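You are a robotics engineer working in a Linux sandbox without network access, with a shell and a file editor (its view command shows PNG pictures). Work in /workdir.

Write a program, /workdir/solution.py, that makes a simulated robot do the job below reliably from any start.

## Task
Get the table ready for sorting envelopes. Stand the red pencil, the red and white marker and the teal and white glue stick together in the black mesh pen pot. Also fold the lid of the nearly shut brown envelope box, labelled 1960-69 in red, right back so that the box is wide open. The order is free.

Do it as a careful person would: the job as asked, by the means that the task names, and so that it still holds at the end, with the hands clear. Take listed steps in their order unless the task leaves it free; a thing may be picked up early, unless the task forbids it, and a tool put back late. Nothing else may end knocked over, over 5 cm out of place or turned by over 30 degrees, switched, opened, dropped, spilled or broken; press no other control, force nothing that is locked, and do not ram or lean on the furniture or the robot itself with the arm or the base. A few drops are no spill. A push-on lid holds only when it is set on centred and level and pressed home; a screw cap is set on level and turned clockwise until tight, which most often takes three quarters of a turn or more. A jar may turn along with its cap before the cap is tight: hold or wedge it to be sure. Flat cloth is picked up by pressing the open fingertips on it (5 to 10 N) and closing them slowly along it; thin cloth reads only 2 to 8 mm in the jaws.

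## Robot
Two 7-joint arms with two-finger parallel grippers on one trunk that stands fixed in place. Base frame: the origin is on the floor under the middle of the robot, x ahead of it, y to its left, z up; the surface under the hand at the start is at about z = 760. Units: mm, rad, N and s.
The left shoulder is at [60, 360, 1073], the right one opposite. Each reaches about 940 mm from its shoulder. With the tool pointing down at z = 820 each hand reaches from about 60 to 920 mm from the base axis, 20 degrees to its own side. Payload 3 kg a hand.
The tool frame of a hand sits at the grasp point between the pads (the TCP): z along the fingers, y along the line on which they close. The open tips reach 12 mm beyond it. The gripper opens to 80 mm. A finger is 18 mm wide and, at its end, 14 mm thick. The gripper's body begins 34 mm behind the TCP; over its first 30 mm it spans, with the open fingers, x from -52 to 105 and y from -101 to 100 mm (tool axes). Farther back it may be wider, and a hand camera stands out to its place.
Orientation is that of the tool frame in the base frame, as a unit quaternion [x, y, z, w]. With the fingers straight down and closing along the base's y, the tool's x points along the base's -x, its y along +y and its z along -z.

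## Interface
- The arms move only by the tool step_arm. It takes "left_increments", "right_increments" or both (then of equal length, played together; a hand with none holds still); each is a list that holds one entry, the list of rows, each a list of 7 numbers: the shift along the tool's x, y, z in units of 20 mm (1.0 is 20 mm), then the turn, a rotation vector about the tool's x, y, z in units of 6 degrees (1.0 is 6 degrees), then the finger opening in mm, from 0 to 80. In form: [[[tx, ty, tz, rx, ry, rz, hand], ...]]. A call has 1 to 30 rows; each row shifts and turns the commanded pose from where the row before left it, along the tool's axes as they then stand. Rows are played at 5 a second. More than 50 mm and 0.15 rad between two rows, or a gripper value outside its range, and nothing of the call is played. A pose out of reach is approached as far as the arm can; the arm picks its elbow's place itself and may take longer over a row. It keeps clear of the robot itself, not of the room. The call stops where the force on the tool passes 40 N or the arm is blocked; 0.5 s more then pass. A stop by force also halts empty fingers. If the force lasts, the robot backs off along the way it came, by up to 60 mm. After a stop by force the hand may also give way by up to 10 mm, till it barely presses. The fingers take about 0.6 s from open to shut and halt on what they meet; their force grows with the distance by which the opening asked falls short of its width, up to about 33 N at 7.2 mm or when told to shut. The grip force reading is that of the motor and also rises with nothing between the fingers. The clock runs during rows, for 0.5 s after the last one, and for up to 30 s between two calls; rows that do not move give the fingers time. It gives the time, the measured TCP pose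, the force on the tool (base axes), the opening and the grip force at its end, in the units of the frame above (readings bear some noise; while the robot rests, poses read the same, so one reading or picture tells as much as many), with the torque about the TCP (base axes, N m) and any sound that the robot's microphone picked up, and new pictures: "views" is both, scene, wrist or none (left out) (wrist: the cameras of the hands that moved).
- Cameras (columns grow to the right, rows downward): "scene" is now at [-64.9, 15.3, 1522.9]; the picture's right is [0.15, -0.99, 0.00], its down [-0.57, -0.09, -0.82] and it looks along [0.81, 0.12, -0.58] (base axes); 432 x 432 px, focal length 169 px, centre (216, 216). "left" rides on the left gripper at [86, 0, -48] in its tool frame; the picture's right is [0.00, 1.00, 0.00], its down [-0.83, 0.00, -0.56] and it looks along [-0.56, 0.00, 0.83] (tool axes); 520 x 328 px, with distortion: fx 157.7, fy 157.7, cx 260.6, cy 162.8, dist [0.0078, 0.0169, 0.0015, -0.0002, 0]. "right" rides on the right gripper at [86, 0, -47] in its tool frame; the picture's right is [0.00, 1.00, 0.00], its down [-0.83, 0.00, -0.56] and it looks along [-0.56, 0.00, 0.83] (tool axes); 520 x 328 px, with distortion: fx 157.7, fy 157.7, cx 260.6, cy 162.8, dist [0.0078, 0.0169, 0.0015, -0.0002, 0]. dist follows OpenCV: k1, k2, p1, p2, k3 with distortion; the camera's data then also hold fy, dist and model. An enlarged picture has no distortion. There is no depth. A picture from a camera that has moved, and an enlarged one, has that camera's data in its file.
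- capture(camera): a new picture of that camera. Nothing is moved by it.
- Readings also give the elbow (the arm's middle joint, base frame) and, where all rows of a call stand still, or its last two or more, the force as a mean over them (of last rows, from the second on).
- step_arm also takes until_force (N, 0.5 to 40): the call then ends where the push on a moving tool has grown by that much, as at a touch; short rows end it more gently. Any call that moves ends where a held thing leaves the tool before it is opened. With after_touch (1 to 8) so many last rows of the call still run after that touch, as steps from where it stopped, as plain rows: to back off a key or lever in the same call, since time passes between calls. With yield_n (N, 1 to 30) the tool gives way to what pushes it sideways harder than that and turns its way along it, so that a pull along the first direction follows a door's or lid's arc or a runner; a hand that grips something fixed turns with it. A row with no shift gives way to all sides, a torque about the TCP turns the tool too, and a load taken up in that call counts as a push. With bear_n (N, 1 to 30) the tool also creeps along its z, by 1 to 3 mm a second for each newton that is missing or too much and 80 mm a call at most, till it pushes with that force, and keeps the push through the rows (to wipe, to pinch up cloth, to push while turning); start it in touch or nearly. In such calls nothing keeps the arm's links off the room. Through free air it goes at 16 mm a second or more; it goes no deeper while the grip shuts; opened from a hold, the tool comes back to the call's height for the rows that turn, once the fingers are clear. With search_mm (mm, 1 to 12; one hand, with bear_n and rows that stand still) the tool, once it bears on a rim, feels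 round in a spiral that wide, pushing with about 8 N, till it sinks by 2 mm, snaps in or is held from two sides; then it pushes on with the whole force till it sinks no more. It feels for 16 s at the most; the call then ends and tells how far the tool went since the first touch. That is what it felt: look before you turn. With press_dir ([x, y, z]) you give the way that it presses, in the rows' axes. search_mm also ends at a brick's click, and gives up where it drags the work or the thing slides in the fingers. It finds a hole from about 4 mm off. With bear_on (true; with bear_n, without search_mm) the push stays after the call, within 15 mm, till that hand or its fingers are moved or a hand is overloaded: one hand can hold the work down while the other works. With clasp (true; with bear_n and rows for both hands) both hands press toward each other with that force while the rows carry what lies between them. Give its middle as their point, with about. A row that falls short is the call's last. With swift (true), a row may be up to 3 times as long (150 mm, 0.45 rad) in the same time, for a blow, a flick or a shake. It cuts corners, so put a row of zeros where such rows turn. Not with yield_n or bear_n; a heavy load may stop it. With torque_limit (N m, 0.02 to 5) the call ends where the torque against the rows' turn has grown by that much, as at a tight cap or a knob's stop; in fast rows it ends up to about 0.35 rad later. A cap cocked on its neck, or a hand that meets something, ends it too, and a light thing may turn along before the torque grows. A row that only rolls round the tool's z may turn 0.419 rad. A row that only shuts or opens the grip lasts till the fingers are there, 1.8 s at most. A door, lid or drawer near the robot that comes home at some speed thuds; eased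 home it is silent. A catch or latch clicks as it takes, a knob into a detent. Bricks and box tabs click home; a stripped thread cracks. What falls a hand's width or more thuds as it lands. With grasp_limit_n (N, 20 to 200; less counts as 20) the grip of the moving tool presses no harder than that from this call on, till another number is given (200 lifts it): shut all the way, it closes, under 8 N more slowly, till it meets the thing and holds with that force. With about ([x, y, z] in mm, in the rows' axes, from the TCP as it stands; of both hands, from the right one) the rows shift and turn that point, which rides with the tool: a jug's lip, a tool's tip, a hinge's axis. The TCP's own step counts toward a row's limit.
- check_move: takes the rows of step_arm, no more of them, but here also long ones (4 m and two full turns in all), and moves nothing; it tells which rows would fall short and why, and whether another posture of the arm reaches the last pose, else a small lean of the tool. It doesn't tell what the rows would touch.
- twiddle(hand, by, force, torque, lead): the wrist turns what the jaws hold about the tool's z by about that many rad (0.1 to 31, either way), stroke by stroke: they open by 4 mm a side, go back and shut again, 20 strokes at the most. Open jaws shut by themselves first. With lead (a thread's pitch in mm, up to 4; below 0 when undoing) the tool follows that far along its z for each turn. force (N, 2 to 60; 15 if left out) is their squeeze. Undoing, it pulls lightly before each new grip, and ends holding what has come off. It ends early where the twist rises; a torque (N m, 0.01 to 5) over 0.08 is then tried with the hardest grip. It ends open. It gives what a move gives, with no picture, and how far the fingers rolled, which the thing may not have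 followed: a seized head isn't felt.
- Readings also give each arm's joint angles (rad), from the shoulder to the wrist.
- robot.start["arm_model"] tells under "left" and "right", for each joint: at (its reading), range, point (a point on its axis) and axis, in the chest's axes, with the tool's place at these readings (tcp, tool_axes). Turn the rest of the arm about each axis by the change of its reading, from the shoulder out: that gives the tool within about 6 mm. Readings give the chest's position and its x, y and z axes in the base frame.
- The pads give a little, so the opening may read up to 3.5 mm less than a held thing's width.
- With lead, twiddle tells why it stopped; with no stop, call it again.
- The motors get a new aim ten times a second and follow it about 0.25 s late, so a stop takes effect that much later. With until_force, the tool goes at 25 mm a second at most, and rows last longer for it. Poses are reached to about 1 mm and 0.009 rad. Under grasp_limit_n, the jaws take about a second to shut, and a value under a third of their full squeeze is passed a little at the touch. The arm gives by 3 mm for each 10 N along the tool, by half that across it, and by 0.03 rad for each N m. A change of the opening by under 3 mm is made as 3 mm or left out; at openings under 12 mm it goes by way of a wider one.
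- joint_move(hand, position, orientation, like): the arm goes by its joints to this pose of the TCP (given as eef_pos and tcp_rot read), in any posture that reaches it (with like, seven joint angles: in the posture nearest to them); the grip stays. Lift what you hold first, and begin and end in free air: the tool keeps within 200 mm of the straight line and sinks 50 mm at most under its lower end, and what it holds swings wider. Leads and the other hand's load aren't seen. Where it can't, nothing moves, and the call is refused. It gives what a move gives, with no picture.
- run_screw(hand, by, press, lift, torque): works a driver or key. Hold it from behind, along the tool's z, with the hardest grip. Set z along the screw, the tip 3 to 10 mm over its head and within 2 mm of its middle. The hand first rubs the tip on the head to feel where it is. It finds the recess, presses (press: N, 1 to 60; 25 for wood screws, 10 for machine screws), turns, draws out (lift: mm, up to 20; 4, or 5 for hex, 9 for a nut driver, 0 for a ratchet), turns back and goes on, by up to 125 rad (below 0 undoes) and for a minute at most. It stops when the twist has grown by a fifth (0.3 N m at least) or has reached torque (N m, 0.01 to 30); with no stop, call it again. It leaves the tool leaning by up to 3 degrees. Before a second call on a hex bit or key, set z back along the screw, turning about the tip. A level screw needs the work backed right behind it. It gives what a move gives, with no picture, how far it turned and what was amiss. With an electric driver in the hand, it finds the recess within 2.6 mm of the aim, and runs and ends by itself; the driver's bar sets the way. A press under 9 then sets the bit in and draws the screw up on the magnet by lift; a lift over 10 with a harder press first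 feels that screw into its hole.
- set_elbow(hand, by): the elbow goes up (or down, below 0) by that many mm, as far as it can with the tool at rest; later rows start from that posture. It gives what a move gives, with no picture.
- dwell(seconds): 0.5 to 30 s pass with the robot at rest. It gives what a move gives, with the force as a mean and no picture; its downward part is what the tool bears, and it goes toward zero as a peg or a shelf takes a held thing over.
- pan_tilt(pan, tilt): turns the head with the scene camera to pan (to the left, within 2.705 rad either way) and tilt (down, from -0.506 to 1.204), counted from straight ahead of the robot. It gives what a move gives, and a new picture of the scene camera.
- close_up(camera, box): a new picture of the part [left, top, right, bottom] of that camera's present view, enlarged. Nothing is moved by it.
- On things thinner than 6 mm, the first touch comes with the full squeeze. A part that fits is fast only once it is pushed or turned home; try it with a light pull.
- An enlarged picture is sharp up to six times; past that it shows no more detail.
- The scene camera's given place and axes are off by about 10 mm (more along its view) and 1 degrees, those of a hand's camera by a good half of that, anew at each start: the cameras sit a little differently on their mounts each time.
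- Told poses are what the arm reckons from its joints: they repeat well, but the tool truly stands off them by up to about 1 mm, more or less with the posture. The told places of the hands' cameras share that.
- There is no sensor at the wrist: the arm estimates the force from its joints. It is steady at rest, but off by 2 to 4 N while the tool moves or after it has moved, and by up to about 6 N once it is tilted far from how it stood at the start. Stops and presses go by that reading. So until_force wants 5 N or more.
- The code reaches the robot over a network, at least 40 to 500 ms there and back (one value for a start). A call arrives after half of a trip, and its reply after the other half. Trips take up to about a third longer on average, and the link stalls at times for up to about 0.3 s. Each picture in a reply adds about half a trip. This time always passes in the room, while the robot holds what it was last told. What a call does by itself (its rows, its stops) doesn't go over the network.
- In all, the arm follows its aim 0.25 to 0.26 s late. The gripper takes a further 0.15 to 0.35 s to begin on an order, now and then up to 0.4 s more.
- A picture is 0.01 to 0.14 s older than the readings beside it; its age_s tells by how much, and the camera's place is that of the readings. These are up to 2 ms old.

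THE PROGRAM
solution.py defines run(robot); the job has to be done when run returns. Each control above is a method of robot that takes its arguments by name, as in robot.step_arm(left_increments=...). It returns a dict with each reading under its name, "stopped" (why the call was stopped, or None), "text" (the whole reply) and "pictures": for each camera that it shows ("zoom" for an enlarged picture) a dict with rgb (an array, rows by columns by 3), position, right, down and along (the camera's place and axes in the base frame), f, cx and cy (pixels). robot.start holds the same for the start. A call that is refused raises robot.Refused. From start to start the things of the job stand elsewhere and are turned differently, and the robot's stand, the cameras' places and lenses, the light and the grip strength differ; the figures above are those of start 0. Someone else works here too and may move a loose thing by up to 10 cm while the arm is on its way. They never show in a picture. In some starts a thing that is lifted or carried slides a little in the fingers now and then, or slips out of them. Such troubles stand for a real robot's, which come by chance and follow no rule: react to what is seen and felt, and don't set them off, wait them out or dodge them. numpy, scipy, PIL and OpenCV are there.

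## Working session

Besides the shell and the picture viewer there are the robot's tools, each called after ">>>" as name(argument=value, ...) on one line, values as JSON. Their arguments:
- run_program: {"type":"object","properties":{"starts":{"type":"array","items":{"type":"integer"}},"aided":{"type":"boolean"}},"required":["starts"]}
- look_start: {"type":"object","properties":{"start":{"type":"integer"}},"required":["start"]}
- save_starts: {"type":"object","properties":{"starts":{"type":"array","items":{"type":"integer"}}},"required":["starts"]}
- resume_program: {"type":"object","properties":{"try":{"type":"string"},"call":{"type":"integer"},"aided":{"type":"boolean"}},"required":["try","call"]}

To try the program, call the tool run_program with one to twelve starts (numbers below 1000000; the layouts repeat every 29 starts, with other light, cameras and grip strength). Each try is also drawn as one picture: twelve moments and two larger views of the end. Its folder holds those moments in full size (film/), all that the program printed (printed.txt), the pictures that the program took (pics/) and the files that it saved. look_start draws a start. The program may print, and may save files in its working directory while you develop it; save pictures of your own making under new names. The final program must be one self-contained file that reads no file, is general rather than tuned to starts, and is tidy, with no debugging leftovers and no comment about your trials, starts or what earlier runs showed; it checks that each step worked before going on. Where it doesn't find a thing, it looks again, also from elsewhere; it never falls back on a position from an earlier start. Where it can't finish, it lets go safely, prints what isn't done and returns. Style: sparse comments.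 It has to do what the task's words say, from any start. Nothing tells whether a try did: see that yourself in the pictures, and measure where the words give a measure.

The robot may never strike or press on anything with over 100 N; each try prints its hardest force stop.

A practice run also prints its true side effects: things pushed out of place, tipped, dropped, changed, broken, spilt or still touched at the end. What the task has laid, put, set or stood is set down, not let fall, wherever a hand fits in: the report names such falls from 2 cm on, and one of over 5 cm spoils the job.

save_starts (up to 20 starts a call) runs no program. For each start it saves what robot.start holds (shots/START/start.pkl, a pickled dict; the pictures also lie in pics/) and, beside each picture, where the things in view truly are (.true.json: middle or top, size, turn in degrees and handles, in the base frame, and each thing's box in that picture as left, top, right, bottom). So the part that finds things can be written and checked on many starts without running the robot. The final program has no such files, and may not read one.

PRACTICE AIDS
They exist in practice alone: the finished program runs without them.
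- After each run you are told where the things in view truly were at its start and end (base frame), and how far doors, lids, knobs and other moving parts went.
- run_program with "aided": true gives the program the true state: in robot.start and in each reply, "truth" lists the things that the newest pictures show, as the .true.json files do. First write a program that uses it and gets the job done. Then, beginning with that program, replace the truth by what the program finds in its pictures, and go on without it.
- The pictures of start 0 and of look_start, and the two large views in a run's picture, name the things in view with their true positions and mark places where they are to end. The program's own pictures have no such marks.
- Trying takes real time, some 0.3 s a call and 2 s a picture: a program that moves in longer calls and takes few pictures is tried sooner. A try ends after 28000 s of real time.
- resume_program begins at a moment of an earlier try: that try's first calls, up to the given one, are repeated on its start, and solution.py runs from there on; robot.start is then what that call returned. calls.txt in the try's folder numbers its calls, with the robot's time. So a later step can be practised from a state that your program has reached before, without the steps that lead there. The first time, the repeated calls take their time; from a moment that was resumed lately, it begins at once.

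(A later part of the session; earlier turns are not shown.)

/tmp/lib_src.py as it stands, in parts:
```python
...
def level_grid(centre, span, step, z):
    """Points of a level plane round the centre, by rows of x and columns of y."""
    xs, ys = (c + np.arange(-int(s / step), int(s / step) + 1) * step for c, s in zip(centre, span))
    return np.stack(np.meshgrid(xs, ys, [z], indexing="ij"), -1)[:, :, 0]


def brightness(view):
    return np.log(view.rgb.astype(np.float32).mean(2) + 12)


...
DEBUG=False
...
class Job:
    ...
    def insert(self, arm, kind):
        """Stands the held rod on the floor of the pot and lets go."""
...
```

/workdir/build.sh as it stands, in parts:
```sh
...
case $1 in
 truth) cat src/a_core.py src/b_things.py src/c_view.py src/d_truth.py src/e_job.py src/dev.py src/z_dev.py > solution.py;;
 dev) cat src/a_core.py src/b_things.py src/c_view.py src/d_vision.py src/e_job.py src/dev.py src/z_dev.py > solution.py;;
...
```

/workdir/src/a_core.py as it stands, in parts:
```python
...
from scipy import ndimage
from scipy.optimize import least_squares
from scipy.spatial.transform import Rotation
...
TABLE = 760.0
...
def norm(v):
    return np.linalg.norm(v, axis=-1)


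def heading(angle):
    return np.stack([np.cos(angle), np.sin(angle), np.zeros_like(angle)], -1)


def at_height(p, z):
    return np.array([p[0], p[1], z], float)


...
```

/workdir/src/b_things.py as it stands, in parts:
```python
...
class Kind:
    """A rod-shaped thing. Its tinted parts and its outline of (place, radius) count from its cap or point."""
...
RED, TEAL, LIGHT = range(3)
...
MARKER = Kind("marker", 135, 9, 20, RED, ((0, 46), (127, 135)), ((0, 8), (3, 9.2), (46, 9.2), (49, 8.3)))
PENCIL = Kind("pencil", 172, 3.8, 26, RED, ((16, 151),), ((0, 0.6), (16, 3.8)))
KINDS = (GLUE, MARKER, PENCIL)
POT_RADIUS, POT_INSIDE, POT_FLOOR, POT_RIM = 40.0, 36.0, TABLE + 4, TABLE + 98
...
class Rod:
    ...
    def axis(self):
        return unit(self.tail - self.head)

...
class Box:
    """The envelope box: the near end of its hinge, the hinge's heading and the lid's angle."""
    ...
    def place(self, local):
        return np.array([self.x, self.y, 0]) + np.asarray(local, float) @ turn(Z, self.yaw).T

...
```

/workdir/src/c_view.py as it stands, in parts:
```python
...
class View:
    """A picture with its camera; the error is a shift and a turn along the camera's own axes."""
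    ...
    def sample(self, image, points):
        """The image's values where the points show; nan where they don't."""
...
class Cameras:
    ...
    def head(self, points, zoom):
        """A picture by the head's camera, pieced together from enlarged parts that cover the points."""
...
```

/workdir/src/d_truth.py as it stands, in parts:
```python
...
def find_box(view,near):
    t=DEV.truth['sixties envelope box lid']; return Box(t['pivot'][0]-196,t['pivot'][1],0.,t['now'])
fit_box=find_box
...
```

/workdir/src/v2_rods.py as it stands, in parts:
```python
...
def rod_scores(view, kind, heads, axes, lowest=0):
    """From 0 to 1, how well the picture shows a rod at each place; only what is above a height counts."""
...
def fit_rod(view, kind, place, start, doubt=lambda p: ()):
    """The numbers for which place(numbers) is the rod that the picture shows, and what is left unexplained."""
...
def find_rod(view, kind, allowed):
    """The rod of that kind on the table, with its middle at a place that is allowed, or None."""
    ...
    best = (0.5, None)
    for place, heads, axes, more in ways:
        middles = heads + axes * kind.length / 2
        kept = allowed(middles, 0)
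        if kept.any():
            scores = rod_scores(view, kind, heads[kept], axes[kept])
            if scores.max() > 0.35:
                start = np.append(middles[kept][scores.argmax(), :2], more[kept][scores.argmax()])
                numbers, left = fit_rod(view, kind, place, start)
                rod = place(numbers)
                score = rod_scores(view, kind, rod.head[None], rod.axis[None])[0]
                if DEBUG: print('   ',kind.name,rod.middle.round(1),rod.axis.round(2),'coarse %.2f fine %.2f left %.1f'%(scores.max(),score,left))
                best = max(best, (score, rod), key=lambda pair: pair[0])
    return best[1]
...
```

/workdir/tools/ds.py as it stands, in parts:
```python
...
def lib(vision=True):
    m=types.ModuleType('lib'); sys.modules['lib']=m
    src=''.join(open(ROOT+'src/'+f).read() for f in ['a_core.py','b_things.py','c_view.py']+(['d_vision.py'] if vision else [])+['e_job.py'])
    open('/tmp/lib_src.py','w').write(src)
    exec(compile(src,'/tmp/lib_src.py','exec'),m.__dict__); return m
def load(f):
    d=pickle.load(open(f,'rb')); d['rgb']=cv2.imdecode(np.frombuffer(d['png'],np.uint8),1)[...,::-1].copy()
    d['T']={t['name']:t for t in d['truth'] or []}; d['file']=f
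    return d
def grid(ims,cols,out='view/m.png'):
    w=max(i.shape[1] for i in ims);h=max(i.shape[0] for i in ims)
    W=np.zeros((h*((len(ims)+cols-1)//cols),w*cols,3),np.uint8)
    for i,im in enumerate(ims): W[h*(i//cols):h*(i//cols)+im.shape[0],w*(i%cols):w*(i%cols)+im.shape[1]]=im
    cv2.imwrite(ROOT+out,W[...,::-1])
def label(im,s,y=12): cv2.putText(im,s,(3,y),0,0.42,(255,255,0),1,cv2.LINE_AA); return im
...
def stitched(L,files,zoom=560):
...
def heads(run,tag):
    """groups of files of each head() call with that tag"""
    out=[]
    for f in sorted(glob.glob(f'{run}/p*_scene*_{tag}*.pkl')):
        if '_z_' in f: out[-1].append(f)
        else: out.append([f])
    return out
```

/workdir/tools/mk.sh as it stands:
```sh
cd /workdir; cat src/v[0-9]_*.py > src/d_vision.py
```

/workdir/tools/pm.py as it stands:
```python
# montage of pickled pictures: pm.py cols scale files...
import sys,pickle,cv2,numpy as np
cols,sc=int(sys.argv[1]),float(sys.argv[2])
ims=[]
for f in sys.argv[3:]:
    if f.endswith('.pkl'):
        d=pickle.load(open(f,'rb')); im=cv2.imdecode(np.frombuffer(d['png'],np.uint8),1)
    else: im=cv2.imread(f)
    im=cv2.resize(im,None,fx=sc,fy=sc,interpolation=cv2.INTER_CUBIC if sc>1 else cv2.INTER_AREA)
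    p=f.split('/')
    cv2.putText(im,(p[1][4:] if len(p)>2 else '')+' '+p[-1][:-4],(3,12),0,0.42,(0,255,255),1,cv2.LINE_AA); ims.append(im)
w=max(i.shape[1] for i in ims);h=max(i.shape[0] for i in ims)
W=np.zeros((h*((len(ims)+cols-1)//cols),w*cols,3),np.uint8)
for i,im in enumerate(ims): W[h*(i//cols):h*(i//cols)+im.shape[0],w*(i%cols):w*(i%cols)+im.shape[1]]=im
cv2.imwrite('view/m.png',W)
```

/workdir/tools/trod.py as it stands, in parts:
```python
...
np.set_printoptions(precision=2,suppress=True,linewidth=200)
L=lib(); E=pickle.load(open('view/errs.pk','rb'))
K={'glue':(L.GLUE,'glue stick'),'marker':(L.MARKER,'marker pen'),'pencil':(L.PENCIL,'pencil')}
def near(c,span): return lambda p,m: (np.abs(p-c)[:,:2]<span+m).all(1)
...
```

```bash
cd /workdir && cat > tools/tprof.py <<'E'
import sys,time,re; sys.path.insert(0,'tools')
from ds import *
np.set_printoptions(precision=2,suppress=True,linewidth=200)
L=lib(); E=pickle.load(open('view/errs.pk','rb')); ims=[]
for k,name,kind in (('pencil','pencil',L.PENCIL),('marker','marker pen',L.MARKER)):
    acc=[]
    for r in sorted(glob.glob('runs/01[123]_*')):
        fs=sorted(glob.glob(f'{r}/p*z_lookagain-{k}.pkl'))[:1]
        for f in fs:
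            d=load(f); t=d['T'][name]; c=np.array(t['centre']); v=L.View(d,E[r,d['cam']]); a=-L.heading(np.radians(t['yaw']))
            if c[2]>775: continue
            ss,us=np.meshgrid(np.arange(-10,190,0.14),np.arange(-14,14,0.14))
            acc.append(v.sample(v.rgb.astype(np.float32),c+(ss[...,None]-kind.length/2)*a+us[...,None]*np.cross(L.Z,a)))
    for o in (np.nanmedian(acc,0),acc[0],acc[3]):
        o=np.nan_to_num(o).astype(np.uint8)
        for s in range(0,190,10): x=int((s+10)/0.14); o[:14,x]=255; cv2.putText(o,str(s),(x+2,12),0,0.35,(255,255,0))
        ims.append(o)
grid(ims,1,'view/a.png')
E
python tools/tprof.py; python tools/pm.py 3 1 runs/013_start2/p275* runs/013_start2/p276* runs/013_start7/p131* runs/013_start9/p138* runs/013_start2/p076* runs/013_start3/p292*
```

```text
(no output)
```

View /workdir/view/a.png

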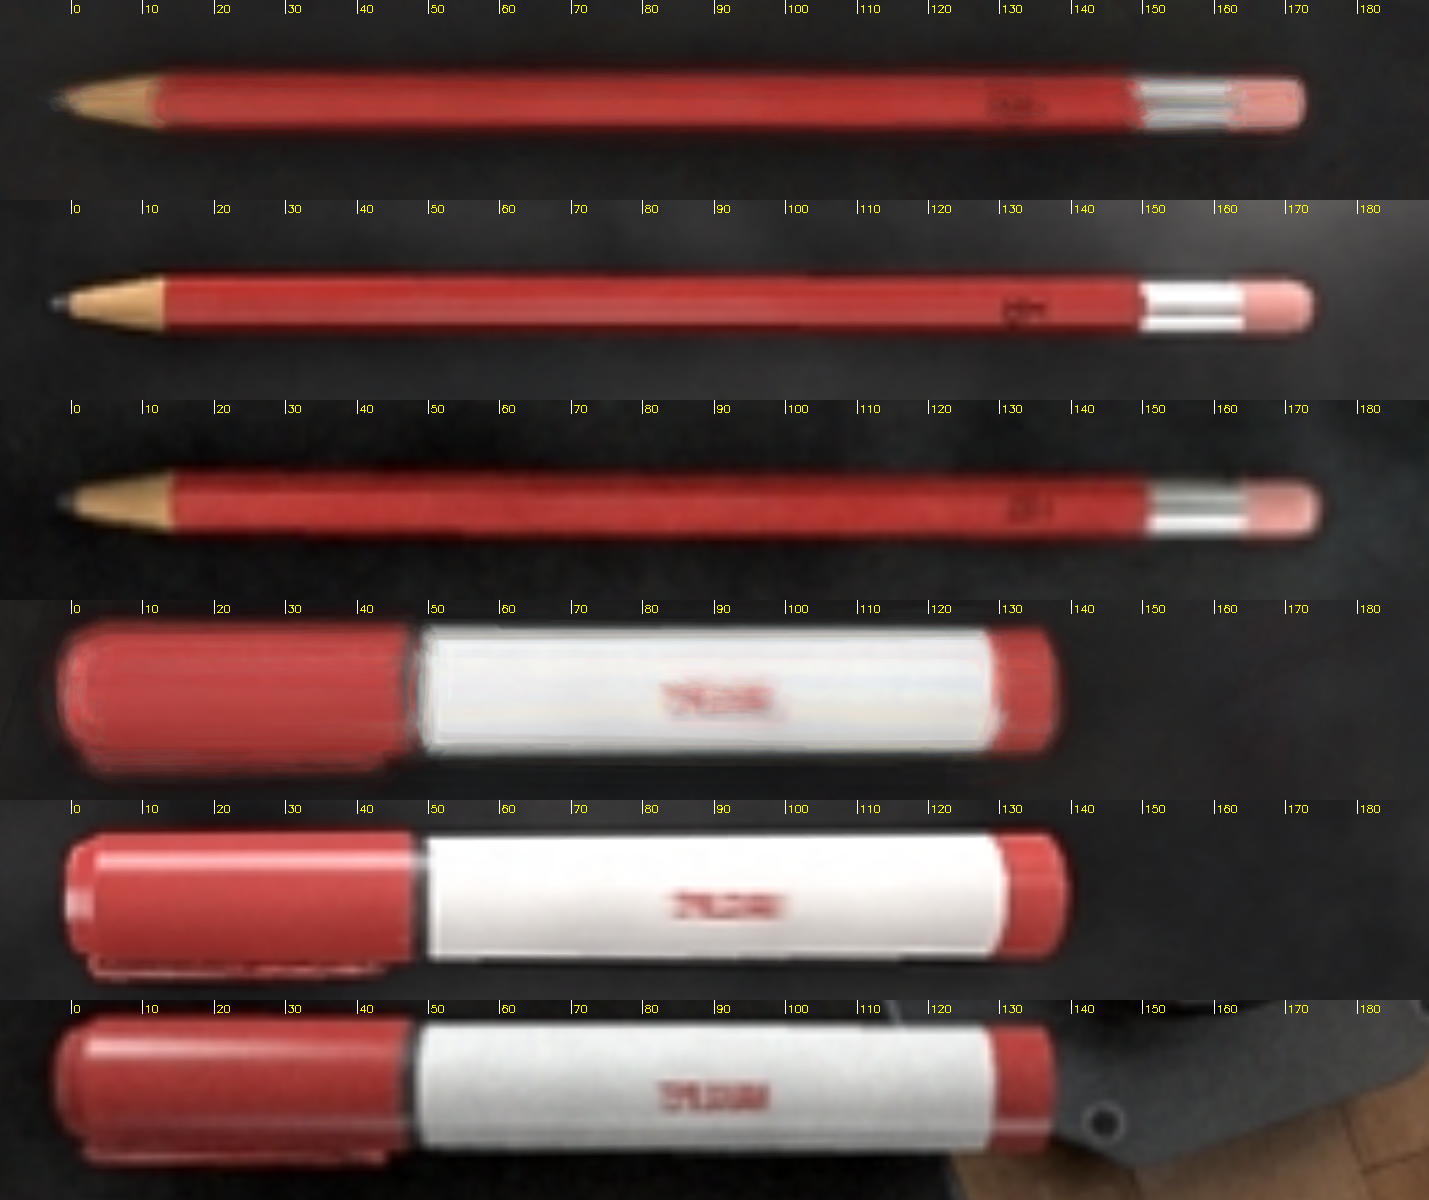

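View /workdir/view/m.png

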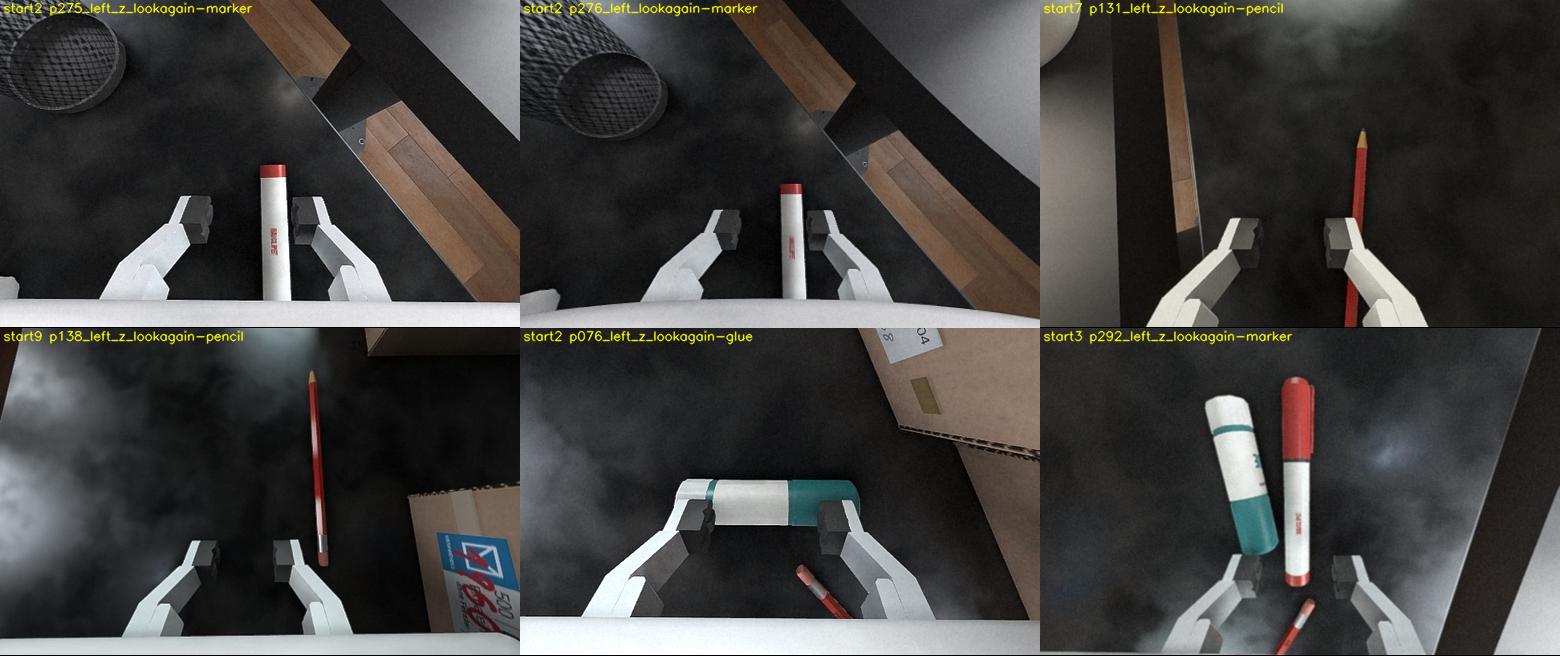

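```bash
cd /workdir && python - <<'E'
s=open('src/b_things.py').read()
s=s.replace('Kind("pencil", 172, 3.8, 26, RED, ((16, 151),), ((0, 0.6), (16, 3.8)))','Kind("pencil", 175, 3.8, 26, RED, ((15.5, 152), (166, 175)), ((0, 0.4), (15.5, 3.8)))')
open('src/b_things.py','w').write(s)
s=open('src/v2_rods.py').read()
i=s.index("                numbers, left = fit_rod(view, kind, place, start)")
j=s.index("                score = rod_scores(view, kind, rod.head")
s=s[:i]+'''                starts = [start]
                if kind is PENCIL:
                    starts.append(start + [*heading(np.radians(start[2]))[:2] * (2 * cap - kind.length), 180])
                numbers, left = min((fit_rod(view, kind, place, start) for start in starts), key=lambda fit: fit[1])
                rod = place(numbers)
'''+s[j:]
open('src/v2_rods.py','w').write(s)
E
sh tools/mk.sh; python tools/trod.py runs/011_start0 runs/012_* runs/013_* | tail -22
cat > tools/tsurv.py <<'E'
import sys,time,re; sys.path.insert(0,'tools')
from ds import *
np.set_printoptions(precision=1,suppress=True,linewidth=200)
L=lib()
K={'glue':(L.GLUE,'glue stick'),'marker':(L.MARKER,'marker pen'),'pencil':(L.PENCIL,'pencil')}
for r in sys.argv[1:]:
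  hs=heads(r,'survey')
  for fs in hs[:1]+hs[1:][-1:]:
    v,T=stitched(L,fs); out=fs[0][5:24]; t0=time.time()
    for k,(kind,name) in K.items():
        rod=L.find_rod(v,kind,lambda p,m:(np.abs(p-[470,-20,0])[:,:2]<np.array([290,630])+m).all(1))
        c=np.array(T[name]['centre']) if name in T else None
        on=c is not None and 765-3<c[2]<810
        if rod is None: out+=f' | {k} '+('MISSED' if on else '-')
        else: out+=f' | {k} {(rod.middle-c)[:2] if on else "FALSE "+str(rod.middle)} %.2f'%L.rod_scores(v,kind,rod.head[None],rod.axis[None])[0]
    print(out,'%.1fs'%(time.time()-t0))
E
python tools/tsurv.py runs/011_start0 runs/012_* runs/013_*
```

```text
runs/013_start2/p049_left_z_lookagain-glue.pkl [-4.32 -1.53  0.5   0.    0.92]
runs/013_start2/p076_left_z_lookagain-glue.pkl [ 1.26 -3.48 -0.6   0.    0.79]
runs/013_start2/p083_left_z_lookagain-glue.pkl [ 0.99 -3.98  0.4   0.    0.94]
runs/013_start2/p090_left_z_lookagain-glue.pkl [ 0.37 -3.77  0.4   0.    0.81]
runs/013_start2/p275_left_z_lookagain-marker.pkl NONE [387.  80. 769.] True
runs/013_start2/p276_left_lookagain-marker.pkl NONE [387.  80. 769.] True
runs/013_start2/p284_left_z_lookagain-marker.pkl [ 3.7   0.53  0.   -0.44  0.99]
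runs/013_start3/p290_left_z_lookagain-marker.pkl [ 2.31 -3.19  0.    0.7   0.99]
runs/013_start3/p292_left_z_lookagain-marker.pkl [ 2.69 -3.8   0.    0.51  0.99]
runs/013_start3/p297_left_z_lookagain-marker.pkl [ 2.37 -2.86  0.    0.76  0.97]
runs/013_start3/p299_left_z_lookagain-marker.pkl [ 2.42 -3.32  0.    0.47  0.99]
runs/013_start3/p306_left_z_lookagain-marker.pkl [ 2.7  -3.7   0.    0.4   0.99]
runs/013_start3/p311_left_z_lookagain-marker.pkl [ 2.09 -3.01  0.    0.35  1.  ]
runs/013_start3/p313_left_z_lookagain-marker.pkl [ 2.29 -3.13  0.    0.48  0.99]
runs/013_start3/p521_left_lookagain-pencil.pkl [-3.09  1.63 -0.2   0.47  0.92]
runs/013_start3/p533_right_z_lookagain-pencil.pkl [-3.26 -1.67 -0.2   0.08  0.88]
runs/013_start5/p170_left_z_lookagain-pencil.pkl [-3.66  2.16 -0.2   0.05  0.95]
runs/013_start5/p172_left_z_lookagain-pencil.pkl [-4.26  2.42 -0.2   0.04  0.92]
glue 80 median [-0.04 -0.69  0.5   0.    0.89] rms [1.47 1.24 0.38 0.   0.04] min score 0.7918070467809837
marker 79 median [ 0.86 -1.22  0.   -0.25  0.99] rms [1.05 1.23 0.37 0.45 0.05] min score 0.728814423084259
pencil 72 median [-1.71  0.05 -0.2   0.16  0.95] rms [0.9  0.92 0.   0.26 0.07] min score 0.6245978699790107
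time 0.2625405242887594 1.0191335678100586
011_start0/p033_sce | glue [-1.8 13.9] 0.93 | marker [-1.8 12.6] 0.96 | pencil [-0.5 13.4] 0.95 1.0s
012_start1/p033_sce | glue [-11.5 -10.5] 0.90 | marker [-10.8 -12.5] 0.92 | pencil [-11.7 -13.1] 0.96 0.7s
012_start1/p507_sce | glue FALSE [ 467.  -278.8  772.4] 0.85 | marker FALSE [ 349.7 -222.4  827.5] 0.82 | pencil - 0.7s
012_start13/p033_sc | glue [13.8  0.6] 0.95 | marker [18.8 -5.3] 0.93 | pencil [15.  -7.1] 0.98 0.6s
012_start15/p033_sc | glue [ 5.5 17.2] 0.95 | marker [4.4 4.4] 0.68 | pencil [5.4 8.4] 0.98 0.6s
012_start15/p220_sc | glue FALSE [629.4  87.9 808.5] 0.82 | marker [9.8 3.1] 0.86 | pencil [5.6 8.6] 0.97 0.7s
012_start2/p033_sce | glue [ 8.7 33.8] 0.93 | marker [ 6.  33.5] 0.94 | pencil [ 5.5 36.2] 0.93 0.7s
012_start26/p033_sc | glue [-10.7 -11.6] 0.93 | marker [-0.8 -6.5] 0.98 | pencil [-5.4 -4.5] 0.92 0.7s
012_start4/p033_sce | glue [ 5.1 24.5] 0.92 | marker [-2.9 14. ] 0.96 | pencil [ 3.5 19. ] 0.97 0.6s
012_start4/p352_sce | glue FALSE [ 390.5 -338.3  808.5] 0.65 | marker FALSE [ 369.9 -309.2  827.5] 0.81 | pencil - 0.7s
013_start10/p033_sc | glue [32.3 17.9] 0.93 | marker [21.6  9.6] 0.88 | pencil [29.6 12.1] 0.97 0.7s
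013_start11/p033_sc | glue [-9.6  5.7] 0.94 | marker [-13.7   2.6] 0.95 | pencil [-9.2  5.9] 0.68 0.6s
013_start12/p033_sc | glue [-14.9  -3.9] 0.92 | marker [-24.    0.9] 1.00 | pencil [-19.4  -1. ] 0.95 1.4s
013_start2/p033_sce | glue [ 8.7 34. ] 0.93 | marker [ 6.  33.6] 0.96 | pencil [ 5.6 36.3] 0.93 1.2s
013_start2/p626_sce | glue [ 7.5 35.4] 0.97 | marker FALSE [435.4 -98.4 827.5] 0.94 | pencil [ 5.6 36.3] 0.93 0.8s
013_start20/p033_sc | glue [ -5.1 -10. ] 0.89 | marker [-2.7 -2.2] 0.98 | pencil [1.1 4.2] 0.92 1.1s
013_start20/p182_sc | glue FALSE [ 472.7 -318.1  808.5] 0.76 | marker FALSE [ 487.1 -286.8  827.5] 0.99 | pencil [0.6 1.5] 0.93 0.9s
013_start25/p033_sc | glue [13.2 -9.6] 0.90 | marker [ 12.4 -13.1] 0.92 | pencil [ 12.5 -12.3] 0.95 0.5s
013_start3/p033_sce | glue [-5.  6.] 0.90 | marker [-3.6  6.9] 0.99 | pencil [-3.8  6.8] 0.90 0.5s
013_start3/p937_sce | glue [-5.   7.6] 1.00 | marker [-3.6  6.9] 0.99 | pencil - 0.6s
013_start5/p033_sce | glue [0.3 9.4] 0.95 | marker [2.5 0.3] 0.91 | pencil [4.  3.3] 0.98 0.4s
013_start5/p232_sce | glue - | marker FALSE [ 378.4 -297.8  827.5] 0.92 | pencil FALSE [ 472.9 -309.   763.8] 0.90 0.4s
013_start6/p033_sce | glue [20.7 -1.2] 0.90 | marker [14.6 -5.4] 0.96 | pencil [19.1 -5.9] 0.97 0.4s
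013_start7/p033_sce | glue [-0.5 -4.1] 0.93 | marker [-5.1 -7.5] 0.98 | pencil [-1.6 -3.4] 0.87 0.5s
013_start8/p033_sce | glue [10.6 -1.9] 0.92 | marker [12.5 -6.2] 0.90 | pencil [18.3 -6. ] 0.97 0.6s
013_start8/p778_sce | glue [13.5 -1.8] 0.98 | marker FALSE [ 347.9 -193.6  827.5] 0.95 | pencil FALSE [ 383.7 -249.4  763.8] 0.60 0.5s
013_start9/p033_sce | glue [-28.5  -2.1] 0.92 | marker [-32.8   2.4] 1.00 | pencil [-29.2  -0.3] 0.69 0.4s
013_start9/p230_sce | glue FALSE [ 539.6 -225.6  808.5] 0.64 | marker FALSE [ 513.3 -202.9  827.5] 0.94 | pencil [-31.5  -2.5] 0.93 0.5s
```

```bash
cd /workdir && python - <<'E'
import sys; sys.path.insert(0,'tools')
from ds import *
ims=[]
for r in sorted(glob.glob('runs/013_*'))[:12]:
    fs=sorted(glob.glob(f'{r}/p*z_inspectpot.pkl')); gs=sorted(glob.glob(f'{r}/p*z_followpot.pkl'))
    for f in (fs[0],fs[-1],gs[0],gs[-1]):
        d=load(f); im=d['rgb'][:,96:424]
        ims.append(label(cv2.resize(im,None,fx=0.6,fy=0.6,interpolation=cv2.INTER_AREA),r[9:]+f.split('/')[-1][:4]))
grid(ims,8)
E
```

```text
(no output)
```

View /workdir/view/m.png

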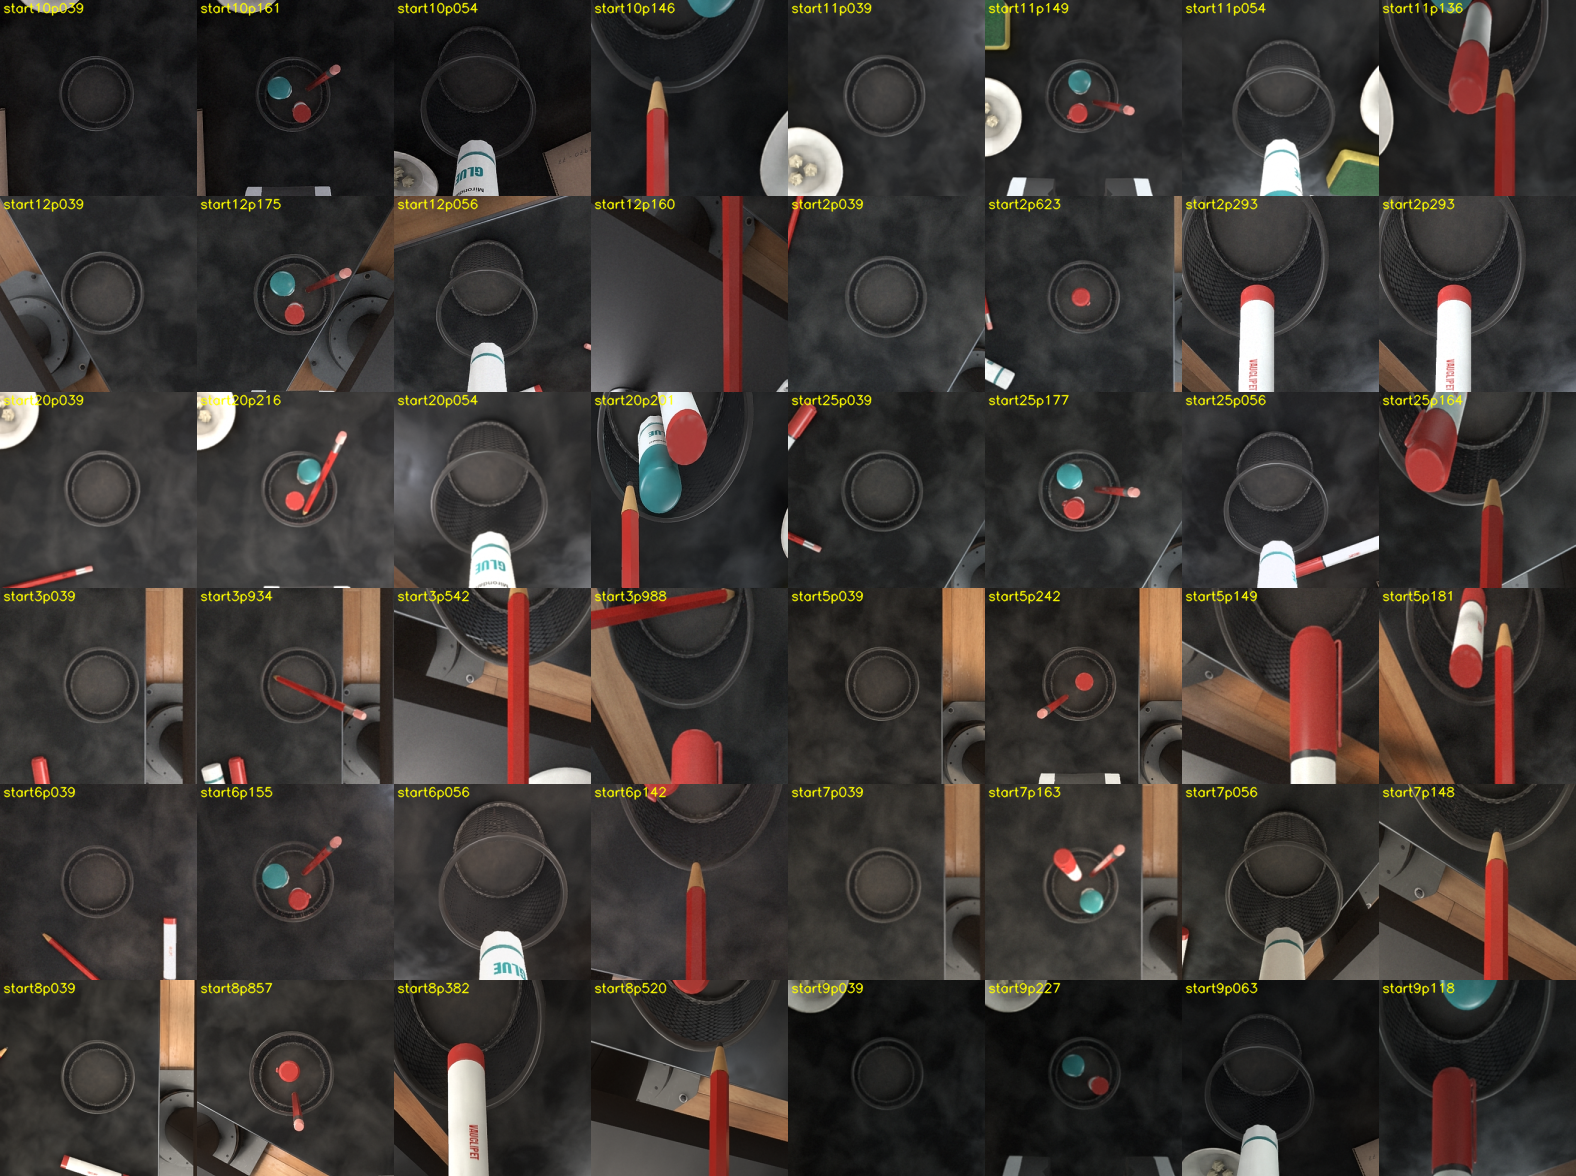

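```bash
cd /workdir && cat > src/v3_pot.py <<'E'


def ring_scores(view, centre, span, step, radius, z):
    """For the places of a level grid, how well the picture's edges follow a ring round them."""
    reach = int((radius + 6) / step)
    grid = level_grid(centre, np.asarray(span) + reach * step, step, z)
    flat = view.sample(brightness(view), grid)
    slope = np.nan_to_num(np.gradient(cv2.GaussianBlur(flat, (0, 0), 0.9 / step), step)).astype(np.float32)
    slope = slope[0] + 1j * slope[1]
    edges = slope ** 2 / (np.abs(slope) ** 2 + 0.02 ** 2) * (np.nan_to_num(flat) < np.log(170))
    offset = np.mgrid[-reach:reach + 1, -reach:reach + 1] * step
    offset = offset[0] + 1j * offset[1]
    band = np.exp(-0.5 * ((np.abs(offset) - radius) / 1.6) ** 2)
    scores = fftconvolve(edges, band * np.exp(-2j * np.angle(offset)) / band.sum(), "valid").real
    return grid[reach:-reach, reach:-reach], scores


def find_pot(view, centre, span):
    """The middle of the pot's foot, known by its rim and its base ring, or None."""
    step = max(0.7, min(norm(centre - view.centre) / view.f, max(span) / 120))
    grid, rim = ring_scores(view, centre, span, step, 38.8, POT_RIM - 1.5)
    base = ring_scores(view, centre, span, step, 38.8, TABLE + 9)[1]
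    scores = rim + 0.6 * ndimage.maximum_filter(base, int(2 / step) * 2 + 1) + 0.2 * base
    best = np.unravel_index(scores.argmax(), scores.shape)
    if DEBUG:
        far = norm(grid - grid[best]) > 25
        global INFO; INFO = rim[best], base[best], scores[best], scores[far].max() if far.any() else 0
    return at_height(grid[best], TABLE) if scores[best] > 0.25 else None
E
sed -i 's/^from scipy.optimize import least_squares/from scipy.optimize import least_squares\nfrom scipy.signal import fftconvolve/' src/a_core.py
sh tools/mk.sh; cat > tools/tring.py <<'E'
import sys,time,re; sys.path.insert(0,'tools')
from ds import *
np.set_printoptions(precision=2,suppress=True,linewidth=200)
L=lib(); E=pickle.load(open('view/errs.pk','rb'))
rs=np.arange(36,42.1,1); zs=list(range(760,781,2))+list(range(850,863,2)); acc=[]
for r in sorted(glob.glob('runs/013_*')):
    f=sorted(glob.glob(f'{r}/p*z_followpot.pkl'))[0]; d=load(f)
    if int(f.split('/')[-1][1:4])>70: continue
    v=L.View(d,E[r,d['cam']]); c=np.array(d['T']['pen pot']['centre'])
    acc.append([[L.ring_scores(v,c,(1.5,1.5),0.7,rr,z)[1].max() for rr in rs] for z in zs])
print(rs)
for z,row in zip(zs,np.mean(acc,0)): print(z,row)
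E
python tools/tring.py
```

```text
[36. 37. 38. 39. 40. 41. 42.]
760 [0.49 0.52 0.54 0.55 0.58 0.64 0.66]
762 [0.5  0.52 0.54 0.55 0.62 0.67 0.67]
764 [0.49 0.51 0.53 0.58 0.65 0.68 0.67]
766 [0.48 0.5  0.53 0.61 0.67 0.69 0.66]
768 [0.46 0.49 0.55 0.63 0.68 0.68 0.64]
770 [0.46 0.5  0.58 0.65 0.69 0.67 0.61]
772 [0.47 0.52 0.61 0.67 0.69 0.66 0.58]
774 [0.49 0.54 0.63 0.67 0.67 0.62 0.53]
776 [0.5  0.57 0.64 0.67 0.64 0.57 0.48]
778 [0.52 0.58 0.64 0.64 0.59 0.52 0.44]
780 [0.53 0.59 0.61 0.59 0.54 0.47 0.42]
850 [0.34 0.47 0.59 0.65 0.67 0.66 0.63]
852 [0.39 0.53 0.62 0.66 0.66 0.66 0.63]
854 [0.44 0.57 0.64 0.67 0.66 0.65 0.61]
856 [0.48 0.58 0.64 0.66 0.66 0.64 0.56]
858 [0.49 0.58 0.63 0.65 0.65 0.6  0.49]
860 [0.48 0.56 0.61 0.64 0.62 0.54 0.41]
862 [0.47 0.54 0.59 0.6  0.55 0.46 0.35]
```

```bash
cd /workdir && sed -i 's/step, 38.8, POT_RIM - 1.5)/step, 39.3, POT_RIM - 3)/; s/step, 38.8, TABLE + 9)/step, 39.8, TABLE + 11)/' src/v3_pot.py && sh tools/mk.sh; cat > tools/tpot.py <<'E'
import sys,time,re; sys.path.insert(0,'tools')
from ds import *
np.set_printoptions(precision=2,suppress=True,linewidth=200)
L=lib(); L.DEBUG=True; E=pickle.load(open('view/errs.pk','rb'))
for tag,span in (('z_inspectpot',45),('z_followpot',25)):
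  res=[]
  for r in sys.argv[1:]:
    seen=set()
    for f in sorted(glob.glob(f'{r}/p*{tag}.pkl'))[:6]:
        d=load(f)
        if 'pen pot' not in d['T']: continue
        v=L.View(d,E[r,d['cam']]); c=np.array(d['T']['pen pot']['centre']); t0=time.time()
        p=L.find_pot(v,c+[5,-3,0],(span,span)); e=(p-c)[:2] if p is not None else np.array([99,99.])
        res.append([*e,*L.INFO,time.time()-t0])
        if np.linalg.norm(e)>3 and (tag[2]=='i' or p is not None): print(f,np.array(res[-1]))
  a=np.array(res); ok=a[:,0]<99; print(tag,len(a),ok.sum(),'mean',a[ok].mean(0),'\n std',a[ok].std(0),'\n min',a[ok].min(0),'\n max',a[ok].max(0))
for r in sys.argv[1:]:
  hs=heads(r,'survey')
  for fs in hs[:1]+hs[1:][-1:]:
    v,T=stitched(L,fs); t0=time.time(); p=L.find_pot(v,np.array([470,-20,760.]),(290,630))
    print(fs[0][5:24],(p-T['pen pot']['centre'])[:2] if p is not None else None,np.array(L.INFO),'%.1f'%(time.time()-t0))
E
python tools/tpot.py runs/011_start0 runs/012_* runs/013_*
```

```text
runs/013_start6/p126_right_z_inspectpot.pkl [ 0.1  -3.    0.74  0.66  1.28  0.23  0.03]
z_inspectpot 91 91 mean [ 0.4  -0.68  0.82  0.7   1.38  0.26  0.03] 
 std [0.78 0.87 0.06 0.06 0.1  0.05 0.  ] 
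 min [-1.3  -3.    0.62  0.45  1.03  0.16  0.02] 
 max [2.2  1.2  0.89 0.77 1.5  0.38 0.03]
runs/012_start15/p139_left_z_followpot.pkl [ 23.2  -24.     0.1    0.23   0.29   0.24   0.02]
runs/013_start11/p136_right_z_followpot.pkl [1.5  2.6  0.33 0.15 0.47 0.16 0.02]
runs/013_start3/p985_left_z_followpot.pkl [-4.8  -0.2   0.45  0.29  0.68  0.32  0.02]
runs/013_start3/p988_left_z_followpot.pkl [-4.8  -0.2   0.47  0.3   0.72  0.25  0.02]
runs/013_start5/p149_left_z_followpot.pkl [ 2.2  -3.7   0.25  0.15  0.37  0.08  0.02]
runs/013_start5/p181_left_z_followpot.pkl [ 2.9  -3.    0.41  0.17  0.55  0.35  0.02]
z_followpot 51 49 mean [-0.   -0.09  0.45  0.35  0.74  0.21  0.02] 
 std [3.67 3.68 0.16 0.22 0.32 0.07 0.  ] 
 min [ -4.8  -24.     0.1    0.07   0.29   0.05   0.02] 
 max [23.2   2.6   0.69  0.7   1.23  0.39  0.02]
011_start0/p033_sce [-0.6 15.9] [0.78 0.59 1.26 0.58] 0.1
012_start1/p033_sce [-11.39 -14.54] [0.8  0.48 1.24 0.54] 0.1
012_start1/p507_sce [ -8.47 -17.67] [0.65 0.37 0.95 0.57] 0.1
012_start13/p033_sc [18.43 -3.64] [0.8  0.59 1.28 0.59] 0.1
012_start15/p033_sc [12.07  7.4 ] [0.73 0.61 1.23 0.69] 0.1
012_start15/p220_sc [15.09  9.3 ] [0.64 0.47 1.04 0.58] 0.1
012_start2/p033_sce [ 7.28 34.93] [0.79 0.61 1.28 0.48] 0.1
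012_start26/p033_sc [4.05 2.04] [0.77 0.65 1.32 0.53] 0.1
012_start4/p033_sce [-7.38 14.65] [0.74 0.57 1.2  0.47] 0.1
012_start4/p352_sce [-9.03 14.62] [0.72 0.49 1.14 0.55] 0.1
013_start10/p033_sc [21.95  5.27] [0.83 0.49 1.26 0.66] 0.1
013_start11/p033_sc [-14.36   6.4 ] [0.75 0.61 1.25 0.79] 0.1
013_start12/p033_sc [-17.88   1.88] [0.75 0.72 1.32 0.54] 0.1
013_start2/p033_sce [ 7.28 34.93] [0.77 0.62 1.27 0.48] 0.1
013_start2/p626_sce [ 7.28 34.93] [0.68 0.5  1.09 0.48] 0.1
013_start20/p033_sc [0.56 8.81] [0.84 0.62 1.35 0.84] 0.1
013_start20/p182_sc [3.2  3.26] [0.65 0.56 1.1  0.64] 0.1
013_start25/p033_sc [  6.12 -11.43] [0.8  0.5  1.24 0.57] 0.1
013_start3/p033_sce [-4.89  7.16] [0.73 0.56 1.2  0.51] 0.1
013_start3/p937_sce [-4.9   7.14] [0.71 0.55 1.18 0.48] 0.1
013_start5/p033_sce [ 0.8  -4.88] [0.73 0.52 1.16 0.5 ] 0.1
013_start5/p232_sce [ 0.81 -3.21] [0.51 0.42 0.86 0.45] 0.1
013_start6/p033_sce [14.6  -3.98] [0.73 0.59 1.21 0.54] 0.1
013_start7/p033_sce [-4.93 -7.21] [0.8  0.57 1.27 0.56] 0.1
013_start8/p033_sce [12.75 -4.8 ] [0.8  0.51 1.24 0.55] 0.1
013_start8/p778_sce [16.02 -4.81] [0.59 0.45 0.97 0.54] 0.1
013_start9/p033_sce [-33.89   4.88] [0.76 0.6  1.25 0.71] 0.1
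013_start9/p230_sce [-33.89   4.86] [0.75 0.56 1.19 0.62] 0.1
```

```bash
cd /workdir && python - <<'E'
import sys; sys.path.insert(0,'tools')
from ds import *
L=lib(); ims=[]
for r in sorted(glob.glob('runs/013_*'))[:6]:
    d=load(sorted(glob.glob(f'{r}/p*z_measurebox.pkl'))[0]); ims.append(label(d['rgb'].copy(),r[9:]))
for r in sorted(glob.glob('runs/013_*'))[6:9]:
    v,T=stitched(L,heads(r,'checklid')[0]); print(v.rgb.shape); ims.append(label(v.rgb[:400,:520].copy(),r[9:]))
grid(ims,3)
E
```

```text
(432, 432, 3)
(432, 432, 3)
(432, 432, 3)
```

View /workdir/view/m.png

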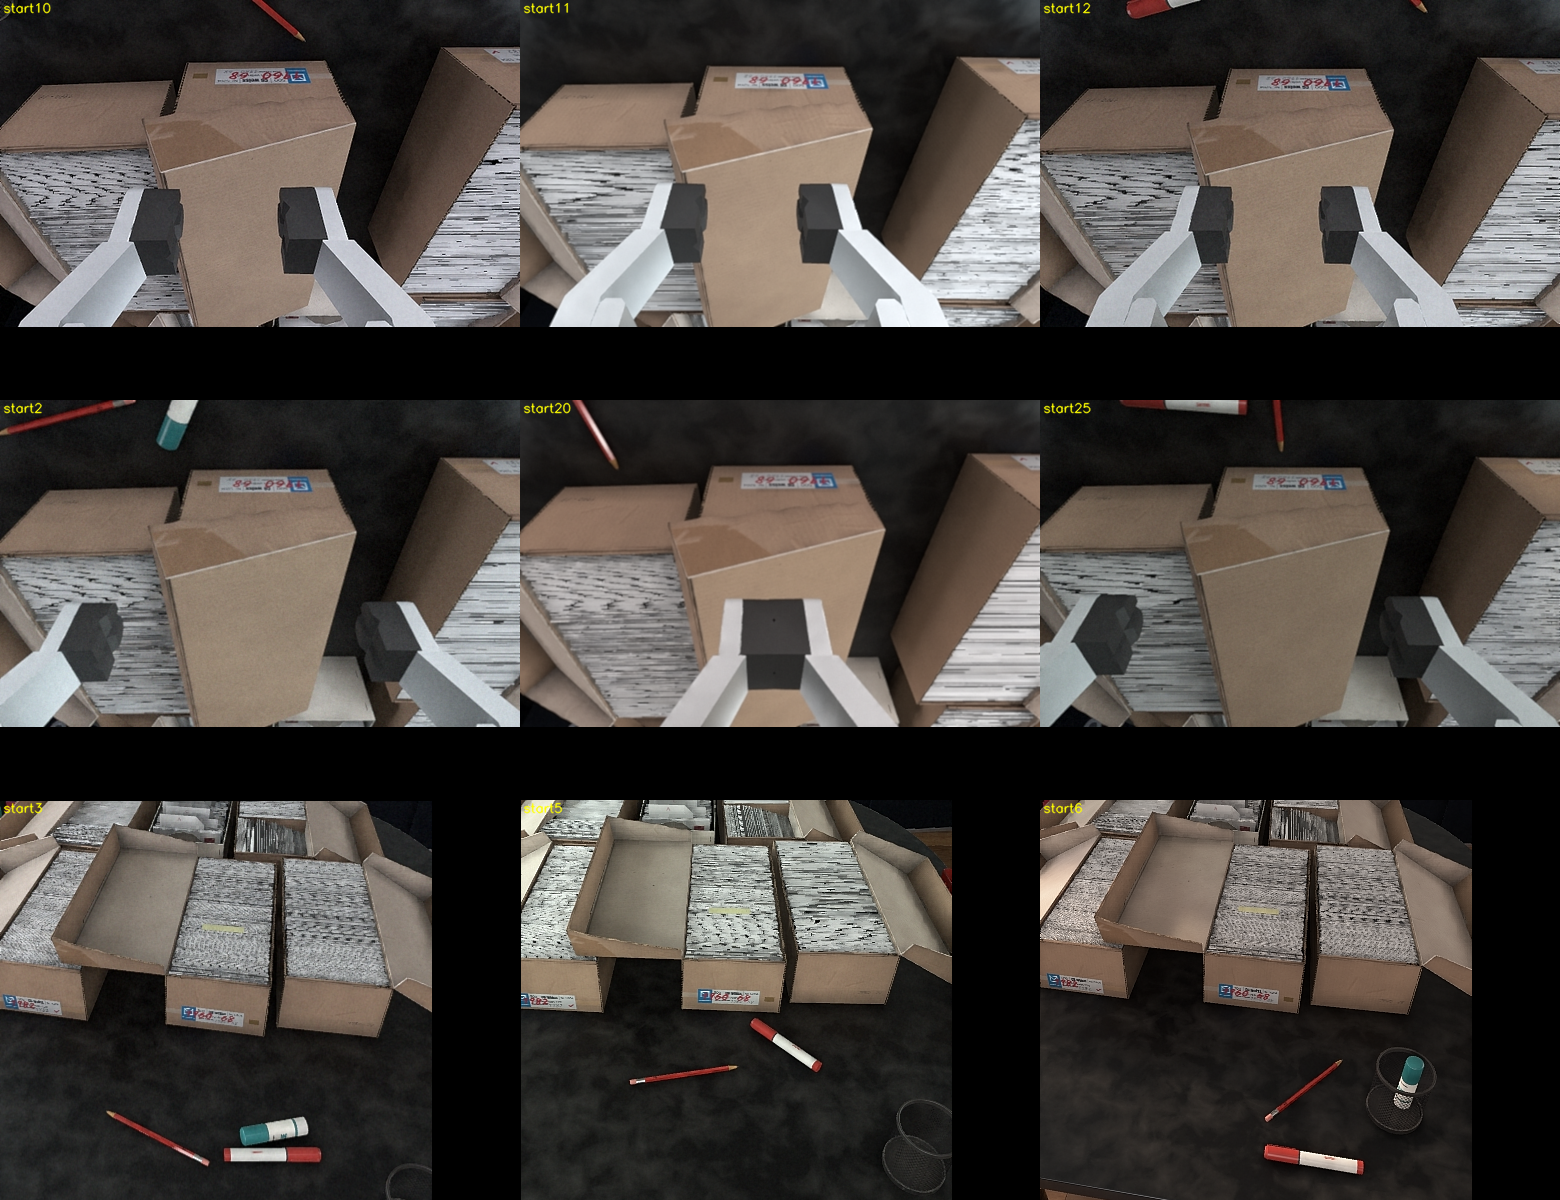

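```bash
cd /workdir && cat > tools/tboxavg.py <<'E'
import sys; sys.path.insert(0,'tools')
from ds import *
L=lib(); E=pickle.load(open('view/errs.pk','rb')); A=[];B=[];C=[]
for r in sorted(glob.glob('runs/01[123]_*')):
    fs=sorted(glob.glob(f'{r}/p*z_measurebox.pkl'))
    if not fs: continue
    d=load(fs[0]); t=d['T']['sixties envelope box lid']; v=L.View(d,E[r,d['cam']]); b=L.Box(t['pivot'][0]-196,t['pivot'][1],0.,18.2)
    ys,zs=np.meshgrid(np.arange(40,-240,-0.4),np.arange(960,740,-0.4))
    A.append(v.sample(v.rgb.astype(np.float32),b.place(np.stack([0*ys+3,ys,zs],-1))))
    ys,xs=np.meshgrid(np.arange(40,-240,-0.4),np.arange(180,-40,-0.4))
    B.append(v.sample(v.rgb.astype(np.float32),b.place(np.stack([xs,ys,0*ys+883],-1))))
    C.append(v.sample(v.rgb.astype(np.float32),b.place(np.stack([xs,ys,0*ys+760],-1))))
ims=[]
for acc,top,sub in((A,960,0),(B,180,0),(C,180,0)):
    o=np.nan_to_num(np.nanmedian(acc,0)).astype(np.uint8)
    for y in range(40,-240,-20): x=int((40-y)/0.4); o[::8,x]=(0,255,0); cv2.putText(o,str(y),(x+1,10),0,0.35,(255,255,0))
    for z in range(top,top-220,-20): x=int((top-z)/0.4); o[x,::8]=(0,255,0); cv2.putText(o,str(z),(0,x-1),0,0.35,(255,255,0))
    ims.append(o)
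grid(ims,2)
E
python tools/tboxavg.py 2>/dev/null
```

```text
(no output)
```

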